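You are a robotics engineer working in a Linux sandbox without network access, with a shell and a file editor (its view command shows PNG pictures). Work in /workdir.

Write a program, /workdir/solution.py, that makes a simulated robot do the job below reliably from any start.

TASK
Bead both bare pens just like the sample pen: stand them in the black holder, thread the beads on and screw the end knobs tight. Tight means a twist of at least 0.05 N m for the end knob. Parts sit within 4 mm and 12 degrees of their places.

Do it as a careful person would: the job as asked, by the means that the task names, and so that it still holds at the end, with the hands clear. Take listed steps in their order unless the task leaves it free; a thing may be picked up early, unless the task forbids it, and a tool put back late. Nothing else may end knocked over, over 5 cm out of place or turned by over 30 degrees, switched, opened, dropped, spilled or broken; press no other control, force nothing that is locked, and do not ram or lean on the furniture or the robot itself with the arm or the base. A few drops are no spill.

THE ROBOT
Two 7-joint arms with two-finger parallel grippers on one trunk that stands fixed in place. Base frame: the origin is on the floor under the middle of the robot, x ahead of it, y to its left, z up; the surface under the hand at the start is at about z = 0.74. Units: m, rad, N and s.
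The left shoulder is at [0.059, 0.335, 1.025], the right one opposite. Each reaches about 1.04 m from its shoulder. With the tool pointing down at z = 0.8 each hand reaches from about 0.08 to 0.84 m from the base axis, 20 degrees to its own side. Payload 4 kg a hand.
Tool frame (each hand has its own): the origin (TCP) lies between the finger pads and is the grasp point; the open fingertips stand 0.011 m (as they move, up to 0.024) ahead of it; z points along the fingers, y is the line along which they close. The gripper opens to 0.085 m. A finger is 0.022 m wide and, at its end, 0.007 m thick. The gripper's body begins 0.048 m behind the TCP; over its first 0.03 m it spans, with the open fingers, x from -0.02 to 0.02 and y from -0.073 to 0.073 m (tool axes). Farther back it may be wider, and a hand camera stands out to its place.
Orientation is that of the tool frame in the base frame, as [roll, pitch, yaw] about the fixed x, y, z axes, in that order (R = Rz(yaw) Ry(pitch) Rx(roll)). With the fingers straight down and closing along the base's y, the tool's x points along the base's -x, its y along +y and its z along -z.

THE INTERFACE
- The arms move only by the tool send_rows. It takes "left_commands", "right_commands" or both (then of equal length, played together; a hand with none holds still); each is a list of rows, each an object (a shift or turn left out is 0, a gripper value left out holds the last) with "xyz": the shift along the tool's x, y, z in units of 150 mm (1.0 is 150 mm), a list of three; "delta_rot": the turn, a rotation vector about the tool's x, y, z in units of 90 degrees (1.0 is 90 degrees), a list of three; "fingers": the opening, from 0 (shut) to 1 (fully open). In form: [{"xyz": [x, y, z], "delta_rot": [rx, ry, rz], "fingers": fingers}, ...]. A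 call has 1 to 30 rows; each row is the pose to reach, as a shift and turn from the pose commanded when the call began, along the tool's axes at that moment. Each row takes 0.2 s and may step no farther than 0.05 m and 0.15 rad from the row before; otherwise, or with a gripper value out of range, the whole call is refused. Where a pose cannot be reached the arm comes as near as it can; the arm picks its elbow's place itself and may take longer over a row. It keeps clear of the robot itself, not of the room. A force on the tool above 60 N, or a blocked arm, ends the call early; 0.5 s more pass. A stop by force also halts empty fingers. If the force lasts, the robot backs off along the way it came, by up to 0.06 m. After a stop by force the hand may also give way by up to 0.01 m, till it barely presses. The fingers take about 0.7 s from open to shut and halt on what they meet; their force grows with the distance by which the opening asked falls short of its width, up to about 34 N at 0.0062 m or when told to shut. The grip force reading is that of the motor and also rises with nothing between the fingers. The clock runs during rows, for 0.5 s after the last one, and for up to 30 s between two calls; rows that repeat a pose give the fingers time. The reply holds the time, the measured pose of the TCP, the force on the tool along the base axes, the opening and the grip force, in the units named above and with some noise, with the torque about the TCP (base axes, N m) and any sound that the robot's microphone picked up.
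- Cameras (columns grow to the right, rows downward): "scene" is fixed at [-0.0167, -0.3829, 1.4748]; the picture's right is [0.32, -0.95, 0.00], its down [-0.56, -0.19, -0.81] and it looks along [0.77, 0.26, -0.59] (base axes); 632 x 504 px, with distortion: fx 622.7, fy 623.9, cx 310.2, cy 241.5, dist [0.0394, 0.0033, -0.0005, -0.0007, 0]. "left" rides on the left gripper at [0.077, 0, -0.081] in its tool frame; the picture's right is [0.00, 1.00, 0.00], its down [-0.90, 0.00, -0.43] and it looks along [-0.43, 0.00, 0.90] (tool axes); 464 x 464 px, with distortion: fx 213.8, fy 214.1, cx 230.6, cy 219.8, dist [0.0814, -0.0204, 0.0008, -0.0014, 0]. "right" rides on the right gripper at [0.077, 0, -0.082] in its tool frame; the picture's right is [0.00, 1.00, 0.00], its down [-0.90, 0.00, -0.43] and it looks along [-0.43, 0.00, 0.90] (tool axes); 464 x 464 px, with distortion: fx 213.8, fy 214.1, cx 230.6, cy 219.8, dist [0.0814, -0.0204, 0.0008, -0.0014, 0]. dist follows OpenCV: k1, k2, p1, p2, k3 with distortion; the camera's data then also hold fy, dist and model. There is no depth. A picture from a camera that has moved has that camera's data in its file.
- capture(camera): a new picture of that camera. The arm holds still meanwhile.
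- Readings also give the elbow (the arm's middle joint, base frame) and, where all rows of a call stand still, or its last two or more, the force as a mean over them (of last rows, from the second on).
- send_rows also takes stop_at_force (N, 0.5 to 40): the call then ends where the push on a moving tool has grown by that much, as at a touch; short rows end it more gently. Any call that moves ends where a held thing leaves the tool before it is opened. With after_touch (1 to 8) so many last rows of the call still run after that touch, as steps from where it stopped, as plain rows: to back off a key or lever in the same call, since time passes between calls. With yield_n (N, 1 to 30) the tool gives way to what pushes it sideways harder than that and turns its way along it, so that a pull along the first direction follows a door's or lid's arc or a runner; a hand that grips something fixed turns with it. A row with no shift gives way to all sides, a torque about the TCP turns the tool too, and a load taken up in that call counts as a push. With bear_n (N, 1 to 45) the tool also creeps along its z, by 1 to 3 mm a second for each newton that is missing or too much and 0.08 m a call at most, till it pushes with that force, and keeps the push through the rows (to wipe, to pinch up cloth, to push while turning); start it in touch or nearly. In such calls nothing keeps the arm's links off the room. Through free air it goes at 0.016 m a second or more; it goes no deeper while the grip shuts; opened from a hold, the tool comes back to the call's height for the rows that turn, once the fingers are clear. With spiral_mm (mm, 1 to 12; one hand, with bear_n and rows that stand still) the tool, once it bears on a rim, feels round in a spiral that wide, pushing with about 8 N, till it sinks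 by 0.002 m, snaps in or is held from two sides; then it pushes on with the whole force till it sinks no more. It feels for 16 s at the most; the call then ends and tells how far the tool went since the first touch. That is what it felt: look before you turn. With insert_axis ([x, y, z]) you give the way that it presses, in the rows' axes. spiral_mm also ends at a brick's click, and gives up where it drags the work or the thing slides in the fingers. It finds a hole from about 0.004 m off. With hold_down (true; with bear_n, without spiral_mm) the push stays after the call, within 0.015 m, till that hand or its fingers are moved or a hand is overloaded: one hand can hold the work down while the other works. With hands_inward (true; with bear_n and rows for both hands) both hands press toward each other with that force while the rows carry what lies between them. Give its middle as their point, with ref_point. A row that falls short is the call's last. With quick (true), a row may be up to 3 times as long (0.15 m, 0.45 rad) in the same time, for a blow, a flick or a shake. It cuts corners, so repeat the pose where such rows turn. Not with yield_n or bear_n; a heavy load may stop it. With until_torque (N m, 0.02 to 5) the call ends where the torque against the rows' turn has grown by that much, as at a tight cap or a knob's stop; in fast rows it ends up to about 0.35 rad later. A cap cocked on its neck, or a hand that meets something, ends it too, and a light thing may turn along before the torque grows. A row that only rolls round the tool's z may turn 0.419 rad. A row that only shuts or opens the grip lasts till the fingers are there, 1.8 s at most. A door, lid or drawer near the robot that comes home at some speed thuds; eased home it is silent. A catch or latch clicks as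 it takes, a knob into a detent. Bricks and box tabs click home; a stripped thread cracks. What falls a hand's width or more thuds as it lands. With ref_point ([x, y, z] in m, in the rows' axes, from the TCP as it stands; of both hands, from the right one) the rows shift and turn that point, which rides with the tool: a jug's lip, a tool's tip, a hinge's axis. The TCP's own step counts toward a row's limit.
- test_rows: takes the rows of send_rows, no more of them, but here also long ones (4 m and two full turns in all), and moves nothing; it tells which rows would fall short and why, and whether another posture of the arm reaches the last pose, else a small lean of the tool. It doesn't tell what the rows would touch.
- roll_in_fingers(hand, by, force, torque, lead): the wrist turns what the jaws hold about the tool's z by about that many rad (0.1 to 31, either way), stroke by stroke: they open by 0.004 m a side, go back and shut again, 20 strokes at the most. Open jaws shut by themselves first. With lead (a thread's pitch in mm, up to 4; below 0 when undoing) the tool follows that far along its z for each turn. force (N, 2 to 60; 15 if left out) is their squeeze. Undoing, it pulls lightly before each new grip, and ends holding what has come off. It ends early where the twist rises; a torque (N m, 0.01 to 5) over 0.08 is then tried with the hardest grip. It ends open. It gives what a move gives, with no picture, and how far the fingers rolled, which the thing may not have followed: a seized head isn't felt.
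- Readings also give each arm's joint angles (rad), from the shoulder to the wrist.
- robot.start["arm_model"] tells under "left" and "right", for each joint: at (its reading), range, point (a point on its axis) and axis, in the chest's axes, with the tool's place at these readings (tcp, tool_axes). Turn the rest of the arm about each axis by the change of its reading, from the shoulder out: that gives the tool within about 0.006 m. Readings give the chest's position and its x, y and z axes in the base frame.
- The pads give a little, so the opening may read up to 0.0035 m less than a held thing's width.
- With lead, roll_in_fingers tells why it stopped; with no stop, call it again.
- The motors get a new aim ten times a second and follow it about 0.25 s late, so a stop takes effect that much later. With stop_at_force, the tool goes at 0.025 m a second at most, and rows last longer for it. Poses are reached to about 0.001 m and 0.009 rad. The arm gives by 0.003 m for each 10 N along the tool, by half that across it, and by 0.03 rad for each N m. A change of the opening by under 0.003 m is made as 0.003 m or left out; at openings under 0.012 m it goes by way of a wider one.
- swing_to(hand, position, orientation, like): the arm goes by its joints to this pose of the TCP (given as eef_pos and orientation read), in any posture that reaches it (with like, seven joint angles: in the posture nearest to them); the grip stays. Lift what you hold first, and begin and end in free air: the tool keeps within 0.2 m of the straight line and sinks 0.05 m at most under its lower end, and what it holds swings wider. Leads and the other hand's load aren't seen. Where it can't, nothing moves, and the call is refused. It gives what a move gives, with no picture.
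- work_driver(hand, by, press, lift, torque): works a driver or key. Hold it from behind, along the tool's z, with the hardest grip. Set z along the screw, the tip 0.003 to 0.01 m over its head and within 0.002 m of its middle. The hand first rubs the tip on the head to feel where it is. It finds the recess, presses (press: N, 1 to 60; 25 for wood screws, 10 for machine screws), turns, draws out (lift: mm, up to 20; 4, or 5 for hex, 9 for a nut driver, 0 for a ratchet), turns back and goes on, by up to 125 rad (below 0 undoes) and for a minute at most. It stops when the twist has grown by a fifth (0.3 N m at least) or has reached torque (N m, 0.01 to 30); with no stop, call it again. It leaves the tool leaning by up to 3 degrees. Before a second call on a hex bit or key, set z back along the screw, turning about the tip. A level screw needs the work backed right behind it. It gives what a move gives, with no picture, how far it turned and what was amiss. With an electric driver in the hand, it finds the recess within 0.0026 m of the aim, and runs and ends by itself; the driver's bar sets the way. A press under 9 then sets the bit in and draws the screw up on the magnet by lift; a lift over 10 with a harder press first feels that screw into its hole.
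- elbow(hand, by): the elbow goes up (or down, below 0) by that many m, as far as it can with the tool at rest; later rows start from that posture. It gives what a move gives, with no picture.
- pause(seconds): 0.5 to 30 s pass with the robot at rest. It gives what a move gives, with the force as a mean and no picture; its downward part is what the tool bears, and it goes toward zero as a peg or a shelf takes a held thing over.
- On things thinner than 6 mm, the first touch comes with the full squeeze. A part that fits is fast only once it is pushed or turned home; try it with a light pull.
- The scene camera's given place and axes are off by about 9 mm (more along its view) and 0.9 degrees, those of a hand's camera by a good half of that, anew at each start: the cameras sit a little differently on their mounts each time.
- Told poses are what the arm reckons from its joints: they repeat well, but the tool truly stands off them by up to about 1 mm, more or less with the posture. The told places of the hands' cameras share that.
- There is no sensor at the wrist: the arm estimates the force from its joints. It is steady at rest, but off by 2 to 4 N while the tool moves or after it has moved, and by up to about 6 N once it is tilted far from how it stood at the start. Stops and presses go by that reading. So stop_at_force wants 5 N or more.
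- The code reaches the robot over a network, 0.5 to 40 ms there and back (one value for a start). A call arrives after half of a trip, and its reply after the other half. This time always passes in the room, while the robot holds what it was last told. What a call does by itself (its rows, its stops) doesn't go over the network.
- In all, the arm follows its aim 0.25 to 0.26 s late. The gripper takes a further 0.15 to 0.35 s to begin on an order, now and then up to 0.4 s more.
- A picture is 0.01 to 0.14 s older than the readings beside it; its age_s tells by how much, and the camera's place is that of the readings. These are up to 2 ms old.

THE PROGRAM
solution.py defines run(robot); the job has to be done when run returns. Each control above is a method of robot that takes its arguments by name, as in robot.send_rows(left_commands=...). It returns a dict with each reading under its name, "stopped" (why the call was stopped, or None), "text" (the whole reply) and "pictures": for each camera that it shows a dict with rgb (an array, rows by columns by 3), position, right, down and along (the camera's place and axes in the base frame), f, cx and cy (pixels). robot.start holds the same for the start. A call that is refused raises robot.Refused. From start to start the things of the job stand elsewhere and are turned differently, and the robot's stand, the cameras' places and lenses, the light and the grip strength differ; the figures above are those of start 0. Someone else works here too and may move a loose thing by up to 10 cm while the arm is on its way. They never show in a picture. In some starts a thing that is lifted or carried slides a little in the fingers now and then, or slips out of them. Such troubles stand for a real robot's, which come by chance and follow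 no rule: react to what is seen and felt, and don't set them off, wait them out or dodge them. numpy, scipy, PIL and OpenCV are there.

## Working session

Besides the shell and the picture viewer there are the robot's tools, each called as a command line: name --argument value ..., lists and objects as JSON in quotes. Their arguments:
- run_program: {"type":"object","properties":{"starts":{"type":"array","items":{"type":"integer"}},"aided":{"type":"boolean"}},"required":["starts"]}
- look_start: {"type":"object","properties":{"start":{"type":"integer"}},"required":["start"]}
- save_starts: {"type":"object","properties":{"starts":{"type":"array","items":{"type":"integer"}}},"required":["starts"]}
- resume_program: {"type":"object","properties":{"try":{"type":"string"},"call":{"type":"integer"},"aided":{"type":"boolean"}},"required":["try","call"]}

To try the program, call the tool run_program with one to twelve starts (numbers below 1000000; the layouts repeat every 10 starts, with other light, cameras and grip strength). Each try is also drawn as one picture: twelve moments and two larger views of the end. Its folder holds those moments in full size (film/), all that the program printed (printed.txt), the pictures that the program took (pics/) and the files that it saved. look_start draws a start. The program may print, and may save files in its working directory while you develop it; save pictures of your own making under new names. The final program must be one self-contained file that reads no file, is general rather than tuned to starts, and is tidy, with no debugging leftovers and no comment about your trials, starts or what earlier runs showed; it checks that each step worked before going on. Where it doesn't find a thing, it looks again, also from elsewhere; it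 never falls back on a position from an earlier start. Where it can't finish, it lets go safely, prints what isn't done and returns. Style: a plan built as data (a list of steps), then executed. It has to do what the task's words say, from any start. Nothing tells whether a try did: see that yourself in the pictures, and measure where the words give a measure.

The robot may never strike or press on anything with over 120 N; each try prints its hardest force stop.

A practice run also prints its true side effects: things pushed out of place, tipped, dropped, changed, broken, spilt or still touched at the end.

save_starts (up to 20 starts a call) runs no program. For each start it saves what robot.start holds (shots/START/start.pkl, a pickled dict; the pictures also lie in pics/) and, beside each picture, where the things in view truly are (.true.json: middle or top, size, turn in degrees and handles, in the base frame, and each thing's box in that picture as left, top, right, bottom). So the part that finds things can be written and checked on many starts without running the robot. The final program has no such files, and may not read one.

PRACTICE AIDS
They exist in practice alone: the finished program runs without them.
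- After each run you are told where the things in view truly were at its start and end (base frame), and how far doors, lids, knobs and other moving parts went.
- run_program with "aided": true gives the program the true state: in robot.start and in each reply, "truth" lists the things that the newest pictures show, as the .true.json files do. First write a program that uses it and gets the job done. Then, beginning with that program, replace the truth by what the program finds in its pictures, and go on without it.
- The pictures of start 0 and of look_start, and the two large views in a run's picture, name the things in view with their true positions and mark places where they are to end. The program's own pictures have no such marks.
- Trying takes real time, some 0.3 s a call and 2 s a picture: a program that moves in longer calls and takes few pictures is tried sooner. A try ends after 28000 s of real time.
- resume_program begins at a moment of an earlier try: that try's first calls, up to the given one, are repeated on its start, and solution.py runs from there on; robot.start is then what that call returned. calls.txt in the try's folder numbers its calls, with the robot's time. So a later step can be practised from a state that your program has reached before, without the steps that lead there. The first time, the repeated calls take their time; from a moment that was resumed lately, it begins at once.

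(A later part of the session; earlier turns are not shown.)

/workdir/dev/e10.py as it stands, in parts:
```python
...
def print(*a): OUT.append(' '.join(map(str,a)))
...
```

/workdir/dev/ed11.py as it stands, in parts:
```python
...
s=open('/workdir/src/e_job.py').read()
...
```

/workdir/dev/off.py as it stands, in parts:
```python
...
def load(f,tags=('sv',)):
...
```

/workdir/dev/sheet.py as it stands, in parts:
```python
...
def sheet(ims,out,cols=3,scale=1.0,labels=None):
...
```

View /workdir/runs/033_start49/film.png

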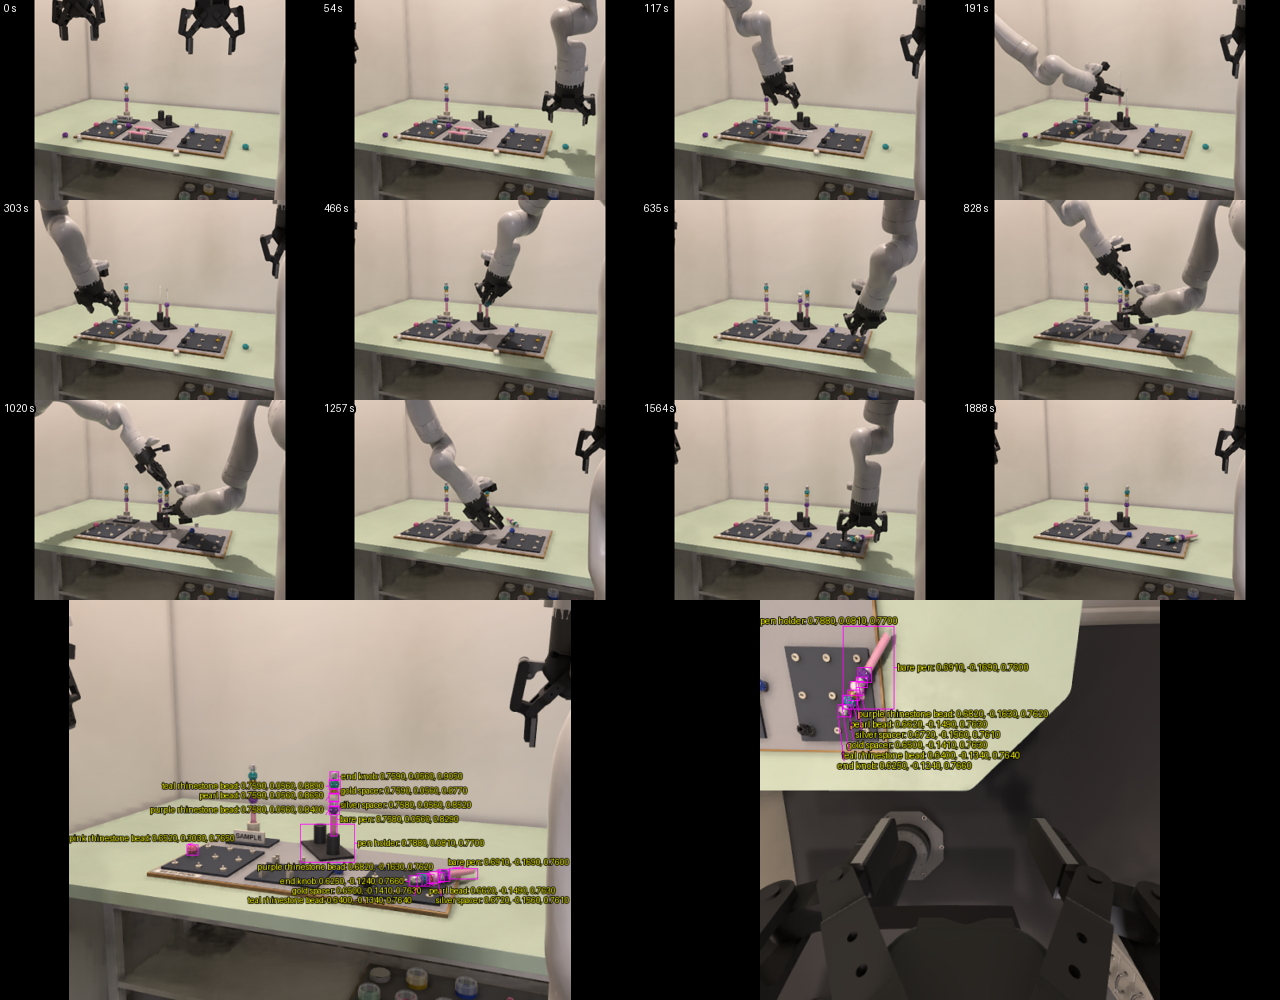

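```bash
cd /workdir && cat > dev/pics.py <<'EOF'
"""python3 dev/pics.py run t0 t1 [scale cols] : sheet of a final-build run's pictures"""
import sys,glob,json,numpy as np,cv2
sys.path.insert(0,'/workdir/dev'); from sheet import sheet
run,t0,t1=sys.argv[1],float(sys.argv[2]),float(sys.argv[3]); sc=float(sys.argv[4]) if len(sys.argv)>4 else .55; cols=int(sys.argv[5]) if len(sys.argv)>5 else 5
T={int(l.split()[0]):(float(l.split()[1]),l.split()[3]) for l in open(f'/workdir/runs/{run}/calls.txt')}
ims,labels=[],[]
for f in sorted(glob.glob(f'/workdir/runs/{run}/pics/*.png'),key=lambda f:int(f.split('/')[-1].split('_')[0])):
    n,cam=f.split('/')[-1][:-4].split('_'); n=int(n)
    if n and t0<=T[n][0]<=t1:
        ims.append(cv2.imread(f)[...,::-1]); labels.append(f'{n} {cam[0]} {T[n][0]:.0f}s'); print(labels[-1],json.load(open(f[:-3]+'json'))['position'],end='; ')
sheet(ims,'/workdir/v/s.png',cols,sc,labels)
EOF
awk '$2>1075 && $2<1235 {printf "%s %s %s | ", $1,$2,substr($4,1,4)}' runs/033_start49/calls.txt; echo; python3 dev/pics.py 033_start49 1110 1200
```

```text
647 1080.2 send | 648 1081.1 send | 649 1081.2 capt | 650 1088.1 send | 651 1088.1 capt | 652 1092.0 send | 653 1096.2 send | 654 1096.2 capt | 655 1097.0 send | 656 1097.9 send | 657 1098.8 send | 658 1100.1 send | 659 1101.4 send | 660 1102.5 send | 661 1106.5 send | 662 1106.5 capt | 663 1109.5 send | 664 1109.5 capt | 665 1113.8 send | 666 1113.8 capt | 667 1118.3 send | 668 1118.3 capt | 669 1121.5 send | 670 1121.6 capt | 671 1122.5 send | 672 1125.5 send | 673 1126.4 send | 674 1127.9 send | 675 1127.9 capt | 676 1130.8 send | 677 1131.5 send | 678 1132.9 send | 679 1137.8 send | 680 1139.7 send | 681 1140.8 send | 682 1142.0 send | 683 1143.2 send | 684 1146.5 send | 685 1148.4 send | 686 1148.4 capt |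 687 1150.2 send | 688 1150.2 capt | 689 1152.0 send | 690 1152.0 capt | 691 1155.1 send | 692 1155.1 capt | 693 1156.8 send | 694 1156.9 capt | 695 1159.0 send | 696 1159.1 capt | 697 1161.4 send | 698 1161.4 capt | 699 1163.8 send | 700 1165.8 send | 701 1165.8 capt | 702 1167.5 send | 703 1167.5 capt | 704 1169.3 send | 705 1169.3 capt | 706 1172.2 send | 707 1172.2 capt | 708 1174.0 send | 709 1174.0 capt | 710 1176.3 send | 711 1176.3 capt | 712 1178.5 send | 713 1178.6 capt | 714 1180.9 send | 715 1188.4 send | 716 1188.4 capt | 717 1190.1 send | 718 1190.2 capt | 719 1191.9 send | 720 1191.9 capt | 721 1194.1 send | 722 1194.1 capt | 723 1195.9 send | 724 1195.9 capt | 725 1198.1 send | 726 1198.1 capt | 727 1200.3 send | 728 1200.3 capt | 729 1202.7 send | 730 1204.6 send | 731 1204.6 capt | 732 1206.4 send | 733 1206.4 capt | 734 1208.2 send | 735 1208.2 capt | 736 1211.0 send | 737 1211.0 capt | 738 1213.0 send | 739 1213.0 capt | 740 1215.2 send | 741 1215.2 capt | 742 1217.5 send | 743 1217.5 capt | 744 1219.8 send | 745 1230.8 send | 746 1230.8 capt | 
665 r 1114s [0.7124, 0.0058, 0.9152]; 668 r 1118s [0.7126, 0.0059, 0.9152]; 671 r 1122s [0.7124, 0.0063, 0.9156]; 674 r 1128s [0.7121, 0.0059, 0.9151]; 677 r 1132s [0.7122, 0.0054, 0.9152]; 681 r 1141s [0.7123, 0.0055, 0.9151]; 684 r 1146s [0.7124, 0.0059, 0.9151]; 687 r 1150s [0.712, 0.0054, 0.9145]; 690 r 1152s [0.7124, 0.0051, 0.9147]; 698 r 1161s [0.8076, -0.0494, 0.8802]; 700 r 1166s [0.7131, -0.0849, 0.872]; 705 l 1169s [0.8091, -0.045, 0.883]; 707 l 1172s [0.6921, 0.0132, 0.9057]; 710 r 1176s [0.8133, -0.0479, 0.9209]; 718 r 1190s [0.8218, 0.1052, 1.0683]; 720 r 1192s [0.7357, 0.1352, 1.0107]; 722 r 1194s [0.7642, 0.0089, 0.9897]; 724 r 1196s [0.8752, 0.0577, 0.9891]; 726 r 1198s [0.8189, 0.1066, 1.0629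]; Traceback (most recent call last):
  File "/workdir/dev/pics.py", line 9, in <module>
    if n and t0<=T[n][0]<=t1:
                 ~^^^
KeyError: 1119
```

View /workdir/v/s.png

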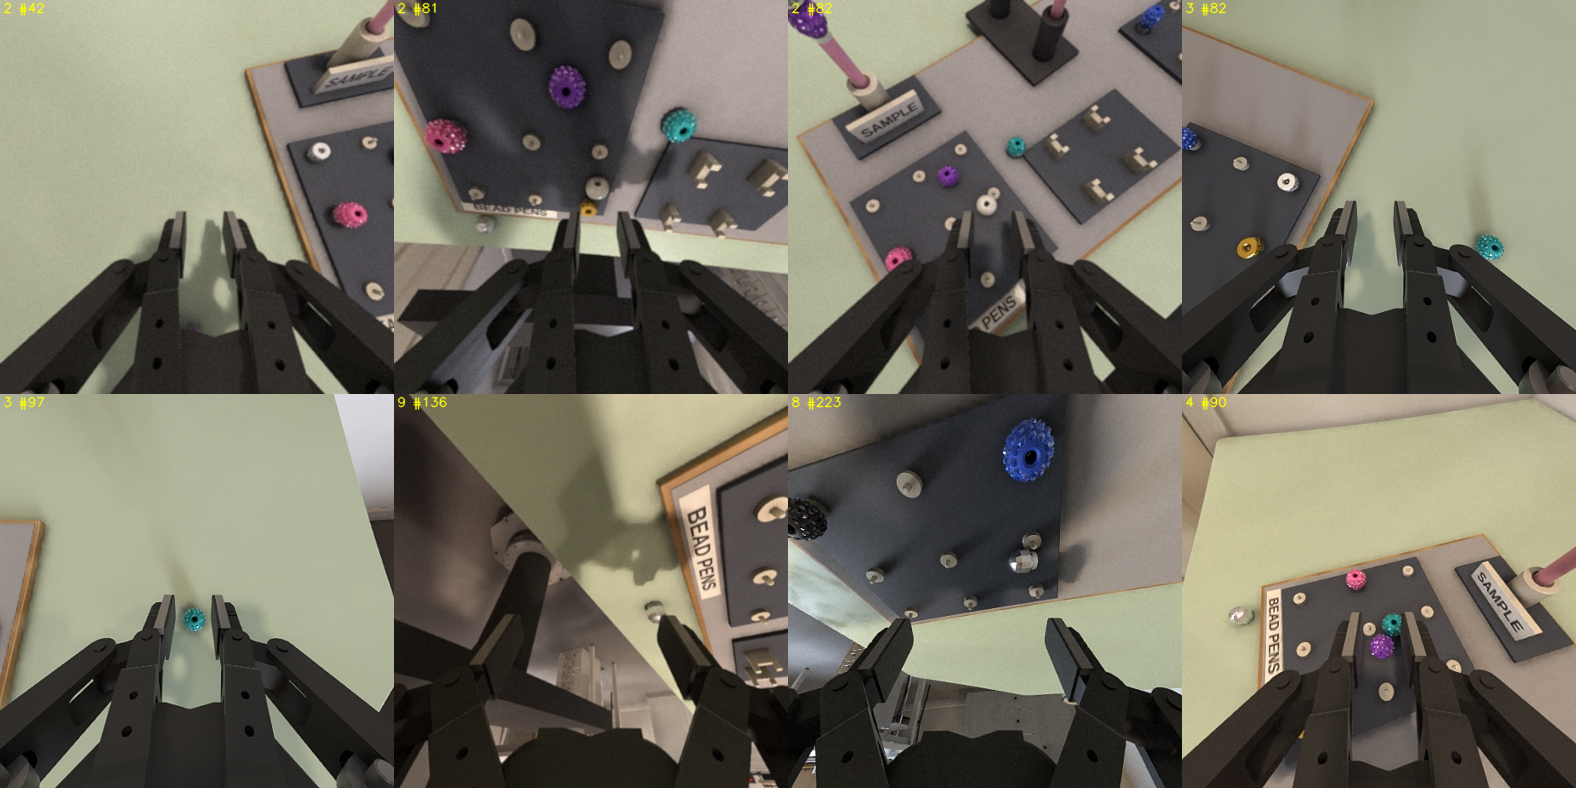

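```bash
cd /workdir && cat > dev/pics.py <<'EOF'
"""python3 dev/pics.py run t0 t1 [scale cols] : sheet of a final-build run's pictures"""
import sys,glob,json,numpy as np,cv2
sys.path.insert(0,'/workdir/dev'); from sheet import sheet
def pics(run):
    T=[(int(l.split()[0]),float(l.split()[1])) for l in open(f'/workdir/runs/{run}/calls.txt') if 'capture' in l]
    F=[f for f in sorted(glob.glob(f'/workdir/runs/{run}/pics/*.png'),key=lambda f:int(f.split('/')[-1].split('_')[0])) if '/000_' not in f]
    assert len(T)==len(F),(len(T),len(F))
    return [(n,t,f) for (n,t),f in zip(T,F)]
if __name__=='__main__':
    run,t0,t1=sys.argv[1],float(sys.argv[2]),float(sys.argv[3]); sc=float(sys.argv[4]) if len(sys.argv)>4 else .55; cols=int(sys.argv[5]) if len(sys.argv)>5 else 5
    ims,labels=[],[]
    for n,t,f in pics(run):
        if t0<=t<=t1:
            ims.append(cv2.imread(f)[...,::-1]); labels.append(f"{n} {f.split('_')[-1][0]} {t:.0f}s"); print(labels[-1],json.load(open(f[:-3]+'json'))['position'],end='; ')
    sheet(ims,'/workdir/v/s.png',cols,sc,labels)
EOF
rm -f v/s.png; python3 dev/pics.py 033_start49 1085 1149 0.7 4
```

```text
651 l 1088s [0.6921, 0.0132, 0.9057]; 654 r 1096s [0.8133, -0.0479, 0.9209]; 662 r 1106s [0.8218, 0.1052, 1.0683]; 664 r 1110s [0.7357, 0.1352, 1.0107]; 666 r 1114s [0.7642, 0.0089, 0.9897]; 668 r 1118s [0.8752, 0.0577, 0.9891]; 670 r 1122s [0.8189, 0.1066, 1.0629]; 675 r 1128s [0.8182, 0.1064, 1.0676]; 686 l 1148s [0.5704, 0.4055, 0.9493]; 
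```

View /workdir/v/s.png

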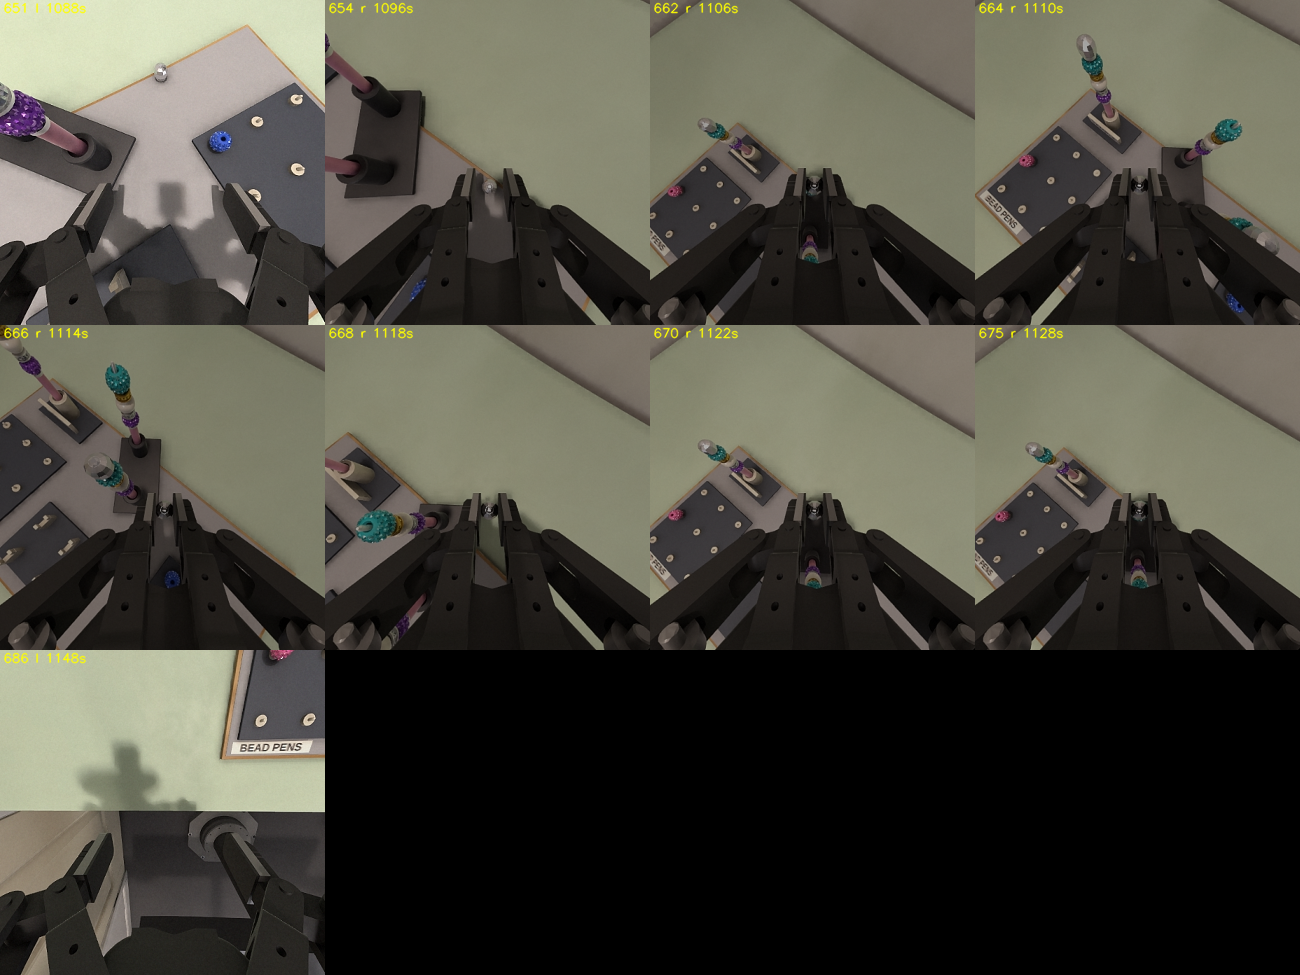

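```bash
cd /workdir && python3 - <<'EOF'
import glob,re,numpy as np
rows=[]
for f in sorted(glob.glob('runs/02[567]_*/notes.txt')+glob.glob('runs/031_*/notes.txt')):
    cur=[]
    for l in open(f):
        m=re.search(r' knob \(([^)]*)\) \[([^\]]*)\] \[([^\]]*)\]',l)
        if m:
            if m[1]=='0, 4.2' and cur: rows.append((f[5:16],cur)); cur=[]
            cur.append((round(float(m[2].split()[2]),1)))
    if cur: rows.append((f[5:16],cur))
two=np.array([r[1] for r in rows if len(r[1])==2]); print(len(rows),len(two))
print('first',np.sort(two[:,0])); print('second',np.sort(two[:,1])); print('diff',np.sort(two[:,0]-two[:,1]).round(1))
for r in rows:
    if len(r[1])!=2: print(r)
EOF
grep -h -B2 " knob (" runs/031_start39/notes.txt | cut -c1-120; python3 dev/pics.py 033_start45 0 0 2>/dev/null; python3 - <<'EOF'
import sys,json; sys.path.insert(0,'/workdir/dev')
from pics import pics
for n,t,f in pics('033_start45'):
    if 640<t<1120: p=json.load(open(f[:-3]+'json'))['position']; print(n,f.split('_')[-1][0],round(t),[round(x,2) for x in p],end='; ')
EOF
```

```text
65 63
first [6.5 6.7 7.  7.1 7.2 7.3 7.3 7.3 7.4 7.4 7.4 7.4 7.4 7.5 7.5 7.5 7.5 7.6
 7.6 7.6 7.6 7.6 7.6 7.7 7.7 7.7 7.7 7.8 7.8 7.8 7.8 7.8 7.8 7.8 7.8 7.8
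 7.8 7.8 7.8 7.9 7.9 7.9 8.  8.  8.  8.  8.  8.  8.  8.1 8.1 8.1 8.2 8.2
 8.2 8.2 8.3 8.3 8.4 8.4 8.5 8.6 8.8]
second [3.7 3.7 3.8 4.1 4.2 4.3 4.4 4.5 4.5 4.5 4.6 4.7 4.7 4.7 4.8 4.8 4.8 4.8
 4.8 4.8 4.8 4.9 4.9 4.9 4.9 5.  5.  5.  5.  5.  5.1 5.1 5.1 5.1 5.1 5.2
 5.2 5.2 5.2 5.2 5.2 5.3 5.3 5.3 5.3 5.3 5.3 5.3 5.3 5.4 5.4 5.5 5.5 5.5
 5.5 5.5 5.5 5.7 5.7 5.8 5.8 5.9 6.2]
diff [2.3 2.4 2.4 2.5 2.5 2.5 2.5 2.5 2.5 2.5 2.6 2.6 2.6 2.6 2.6 2.6 2.6 2.6
 2.6 2.6 2.6 2.6 2.6 2.7 2.7 2.7 2.7 2.7 2.7 2.7 2.7 2.7 2.7 2.7 2.7 2.7
 2.7 2.7 2.8 2.8 2.8 2.8 2.8 2.8 2.8 2.8 2.8 2.8 2.8 2.8 2.9 2.9 2.9 2.9
 2.9 2.9 2.9 3.  3.1 3.2 3.4 3.6 3.8]
('026_start18', [7.8, 7.9, 7.8, 4.9])
('031_start31', [8.0, 7.9, 8.0, 5.1])
 679.6 #143 rod 0 0.008 0.66 [-3.94 -2.06  0.  ]
 682.6 #144 held 0.54 [-1.8  0.3  0. ]
 688.3 #144 knob (0, 4.2) [3.03 3.11 6.97] [-0.4  1.7  2.3]
 697.3 #148 rod 0 0.008 0.6 [-3.78 -2.61  0.  ]
 700.3 #149 held 0.55 [-1.5   0.55  0.  ]
 704.2 #149 knob (0, 0) [ 0.39 -0.23  4.29] [-1.7  2.9  6.3]
--
1008.5 #190 rod 1 0.008 0.56 [-2.06  3.78  0.  ]
1011.5 #191 held 0.51 [0.6  1.85 0.  ]
1017.3 #191 knob (0, 4.2) [-1.36  3.73  7.6 ] [ 2.4 -0.1  6.3]
1029.6 #195 rod 1 0.008 0.5 [-1.    4.11  0.  ]
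1032.6 #196 held 0.52 [0.6  1.75 0.  ]
1038.5 #196 knob (0, 0) [-0.04  0.06  5.19] [2.9 1.4 5.3]
1 l 0s [0.3639, 0.1305, 1.1439]; 402 r 645 [0.49, -0.29, 0.87]; 404 r 652 [0.5, -0.37, 0.84]; 406 r 655 [0.56, -0.28, 0.85]; 408 r 658 [0.48, -0.2, 0.84]; 410 r 661 [0.6, -0.31, 0.82]; 426 r 683 [0.7, 0.05, 0.93]; 434 r 694 [0.82, -0.1, 1.07]; 436 r 697 [0.76, -0.12, 1.0]; 438 r 700 [0.81, -0.18, 0.99]; 440 r 702 [0.86, -0.14, 1.0]; 442 r 705 [0.82, -0.1, 1.06]; 449 r 713 [0.82, -0.1, 1.07]; 451 r 716 [0.76, -0.15, 0.95]; 453 r 717 [0.85, -0.17, 0.95]; 455 r 720 [0.6, -0.33, 0.93]; 457 r 727 [0.6, -0.33, 0.89]; 459 r 731 [0.5, -0.33, 0.88]; 461 r 737 [0.61, -0.41, 0.85]; 463 r 739 [0.68, -0.33, 0.86]; 465 r 743 [0.6, -0.24, 0.85]; 467 r 746 [0.6, -0.33, 0.93]; 478 r 763 [0.82, -0.1, 1.07]; 480 r 766 [0.71, -0.06, 1.04]; 482 r 770 [0.76, -0.15, 0.99]; 484 r 771 [0.83, -0.16, 1.0]; 486 r 774 [0.82, -0.1, 1.06]; 495 r 783 [0.82, -0.1, 1.07]; 497 r 786 [0.73, -0.03, 1.01]; 499 r 789 [0.78, -0.17, 0.96]; 501 r 792 [0.6, -0.3, 0.93]; 503 r 794 [0.6, -0.3, 0.89]; 505 r 798 [0.5, -0.31, 0.88]; 507 r 802 [0.61, -0.39, 0.85]; 509 r 805 [0.67, -0.3, 0.86]; 511 r 808 [0.6, -0.22, 0.85]; 514 r 819 [0.52, -0.39, 0.82]; 526 r 837 [0.7, 0.05, 0.93]; 533 r 847 [0.82, -0.1, 1.07]; 535 r 851 [0.73, -0.14, 0.97]; 537 r 854 [0.78, -0.17, 0.99]; 539 r 856 [0.84, -0.15, 1.0]; 541 r 858 [0.82, -0.1, 1.06]; 548 r 866 [0.82, -0.1, 1.07]; 550 r 869 [0.73, -0.14, 0.96]; 552 r 872 [0.83, -0.18, 0.97]; 555 l 883 [0.55, 0.08, 0.87]; 557 l 890 [0.47, 0.11, 0.84]; 560 l 902 [0.51, 0.0, 0.84]; 562 l 905 [0.61, 0.04, 0.85]; 564 l 910 [0.59, 0.15, 0.84]; 569 l 918 [0.55, 0.08, 0.91]; 583 l 939 [0.62, 0.24, 0.95]; 585 l 941 [0.6, 0.1, 0.95]; 587 l 942 [0.57, -0.04, 0.95]; 589 l 944 [0.6, 0.05, 0.96]; 591 l 946 [0.68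, -0.07, 0.96]; 593 l 948 [0.68, 0.04, 0.98]; 595 l 950 [0.74, 0.21, 0.95]; 599 r 955 [0.51, -0.41, 0.95]; 601 r 957 [0.53, -0.28, 0.95]; 603 r 959 [0.56, -0.14, 0.95]; 605 r 961 [0.55, -0.23, 0.96]; 607 r 963 [0.66, -0.15, 0.96]; 609 r 965 [0.63, -0.25, 0.98]; 611 r 967 [0.63, -0.43, 0.95]; 614 r 981 [0.63, -0.01, 0.88]; 616 r 986 [0.56, -0.05, 0.85]; 618 r 990 [0.67, -0.08, 0.85]; 620 r 994 [0.69, 0.03, 0.86]; 622 r 998 [0.59, 0.06, 0.85]; 624 r 1002 [0.63, -0.01, 0.92]; 632 r 1012 [0.74, -0.09, 1.07]; 634 r 1016 [0.67, -0.06, 0.99]; 636 r 1017 [0.69, -0.13, 0.99]; 638 r 1019 [0.75, -0.16, 0.99]; 640 r 1022 [0.74, -0.09, 1.06]; 646 r 1029 [0.74, -0.09, 1.07]; 648 r 1032 [0.67, -0.06, 0.99]; 650 r 1034 [0.69, -0.14, 0.99]; 652 r 1036 [0.75, -0.16, 0.99]; 654 r 1039 [0.74, -0.09, 1.06]; 661 r 1047 [0.74, -0.09, 1.07]; 663 r 1050 [0.67, -0.06, 0.99]; 665 r 1052 [0.68, -0.14, 0.99]; 667 r 1054 [0.75, -0.16, 0.99]; 669 r 1057 [0.74, -0.09, 1.06]; 676 r 1065 [0.74, -0.09, 1.07]; 678 r 1068 [0.67, -0.07, 0.99]; 680 r 1070 [0.68, -0.14, 0.99]; 682 r 1072 [0.75, -0.16, 0.99]; 684 r 1075 [0.74, -0.09, 1.06]; 690 r 1082 [0.74, -0.09, 1.07]; 692 r 1086 [0.67, -0.06, 0.99]; 694 r 1087 [0.69, -0.14, 0.99]; 696 r 1089 [0.75, -0.16, 0.99]; 698 r 1092 [0.74, -0.09, 1.06]; 712 l 1115 [0.62, 0.24, 0.95]; 714 l 1117 [0.6, 0.1, 0.95]; 716 l 1119 [0.57, -0.04, 0.95]; 
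```

```bash
cd /workdir && ls && wc -l src/*.py && cat src/f_plan.py
```

```text
build.sh
dev
pics
runs
shots
solution.py
src
start0
v
   313 src/a_model.py
   235 src/b_view.py
   486 src/c_find.py
   208 src/d_arm.py
   993 src/e_job.py
    62 src/f_plan.py
    50 src/z_dev.py
  2347 total


# ---------------------------------------------------------------- the plan

TRIES = 8


@dataclass(frozen=True)
class Step:
    """An action of the job, and a check that it has worked; an action without one checks itself."""
    title: str
    action: tuple
    check: tuple = None


def make_plan():
    pens, places = range(2), range(len(BEADS + SPACERS))
    return ([Step("find the board and the parts", (Job.get_bearings,)),
             Step("read the sample pen", (Job.read_sample,)),
             Step("see that the holder stands firm", (Job.steady_holder,))]
            + [Step(f"stand pen {n + 1} in the holder", (Job.stand_pen, n), (Job.pen_stands, n)) for n in pens]
            + [Step(f"thread part {place + 1} onto pen {n + 1}", (Job.thread, n, place), (Job.carries, n, place + 1))
               for n in pens for place in places]
            + [step for n in pens for step in (
                Step(f"put the end knob on pen {n + 1}", (Job.put_on_knob, n), (Job.carries, n, len(places) + 1)),
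                Step(f"screw the end knob of pen {n + 1} tight", (Job.screw_tight, n), (Job.is_tight, n)))]
            + [Step("look both pens over", (Job.inspect,))])


def carry_out(job, step):
    """Does a step, and again after a trouble; tells whether it is done."""
    def call(method, *arguments):
        return method(job, *arguments)

    for attempt in range(TRIES):
        try:
            if attempt:
                job.recover()
                if step.check and call(*step.check):
                    return True
            call(*step.action)
            if step.check is None or call(*step.check):
                return True
            print(f"{step.title}: the check shows that it has not worked")
        except Trouble as trouble:
            print(f"{step.title}: {trouble}")
            note("TROUBLE", trouble, traceback.format_exc())
    return False


def run(robot):
    job, plan = Job(robot), make_plan()
    for index, step in enumerate(plan):
        note("STEP", step.title)
        if not carry_out(job, step):
            try:
                job.abandon()
            except Trouble as trouble:
                print(f"The hands could not be cleared: {trouble}")
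            print("Not done:", "; ".join(rest.title for rest in plan[index:]))
            return
    print("Both pens stand in the holder, beaded like the sample, with their end knobs tight.")
```

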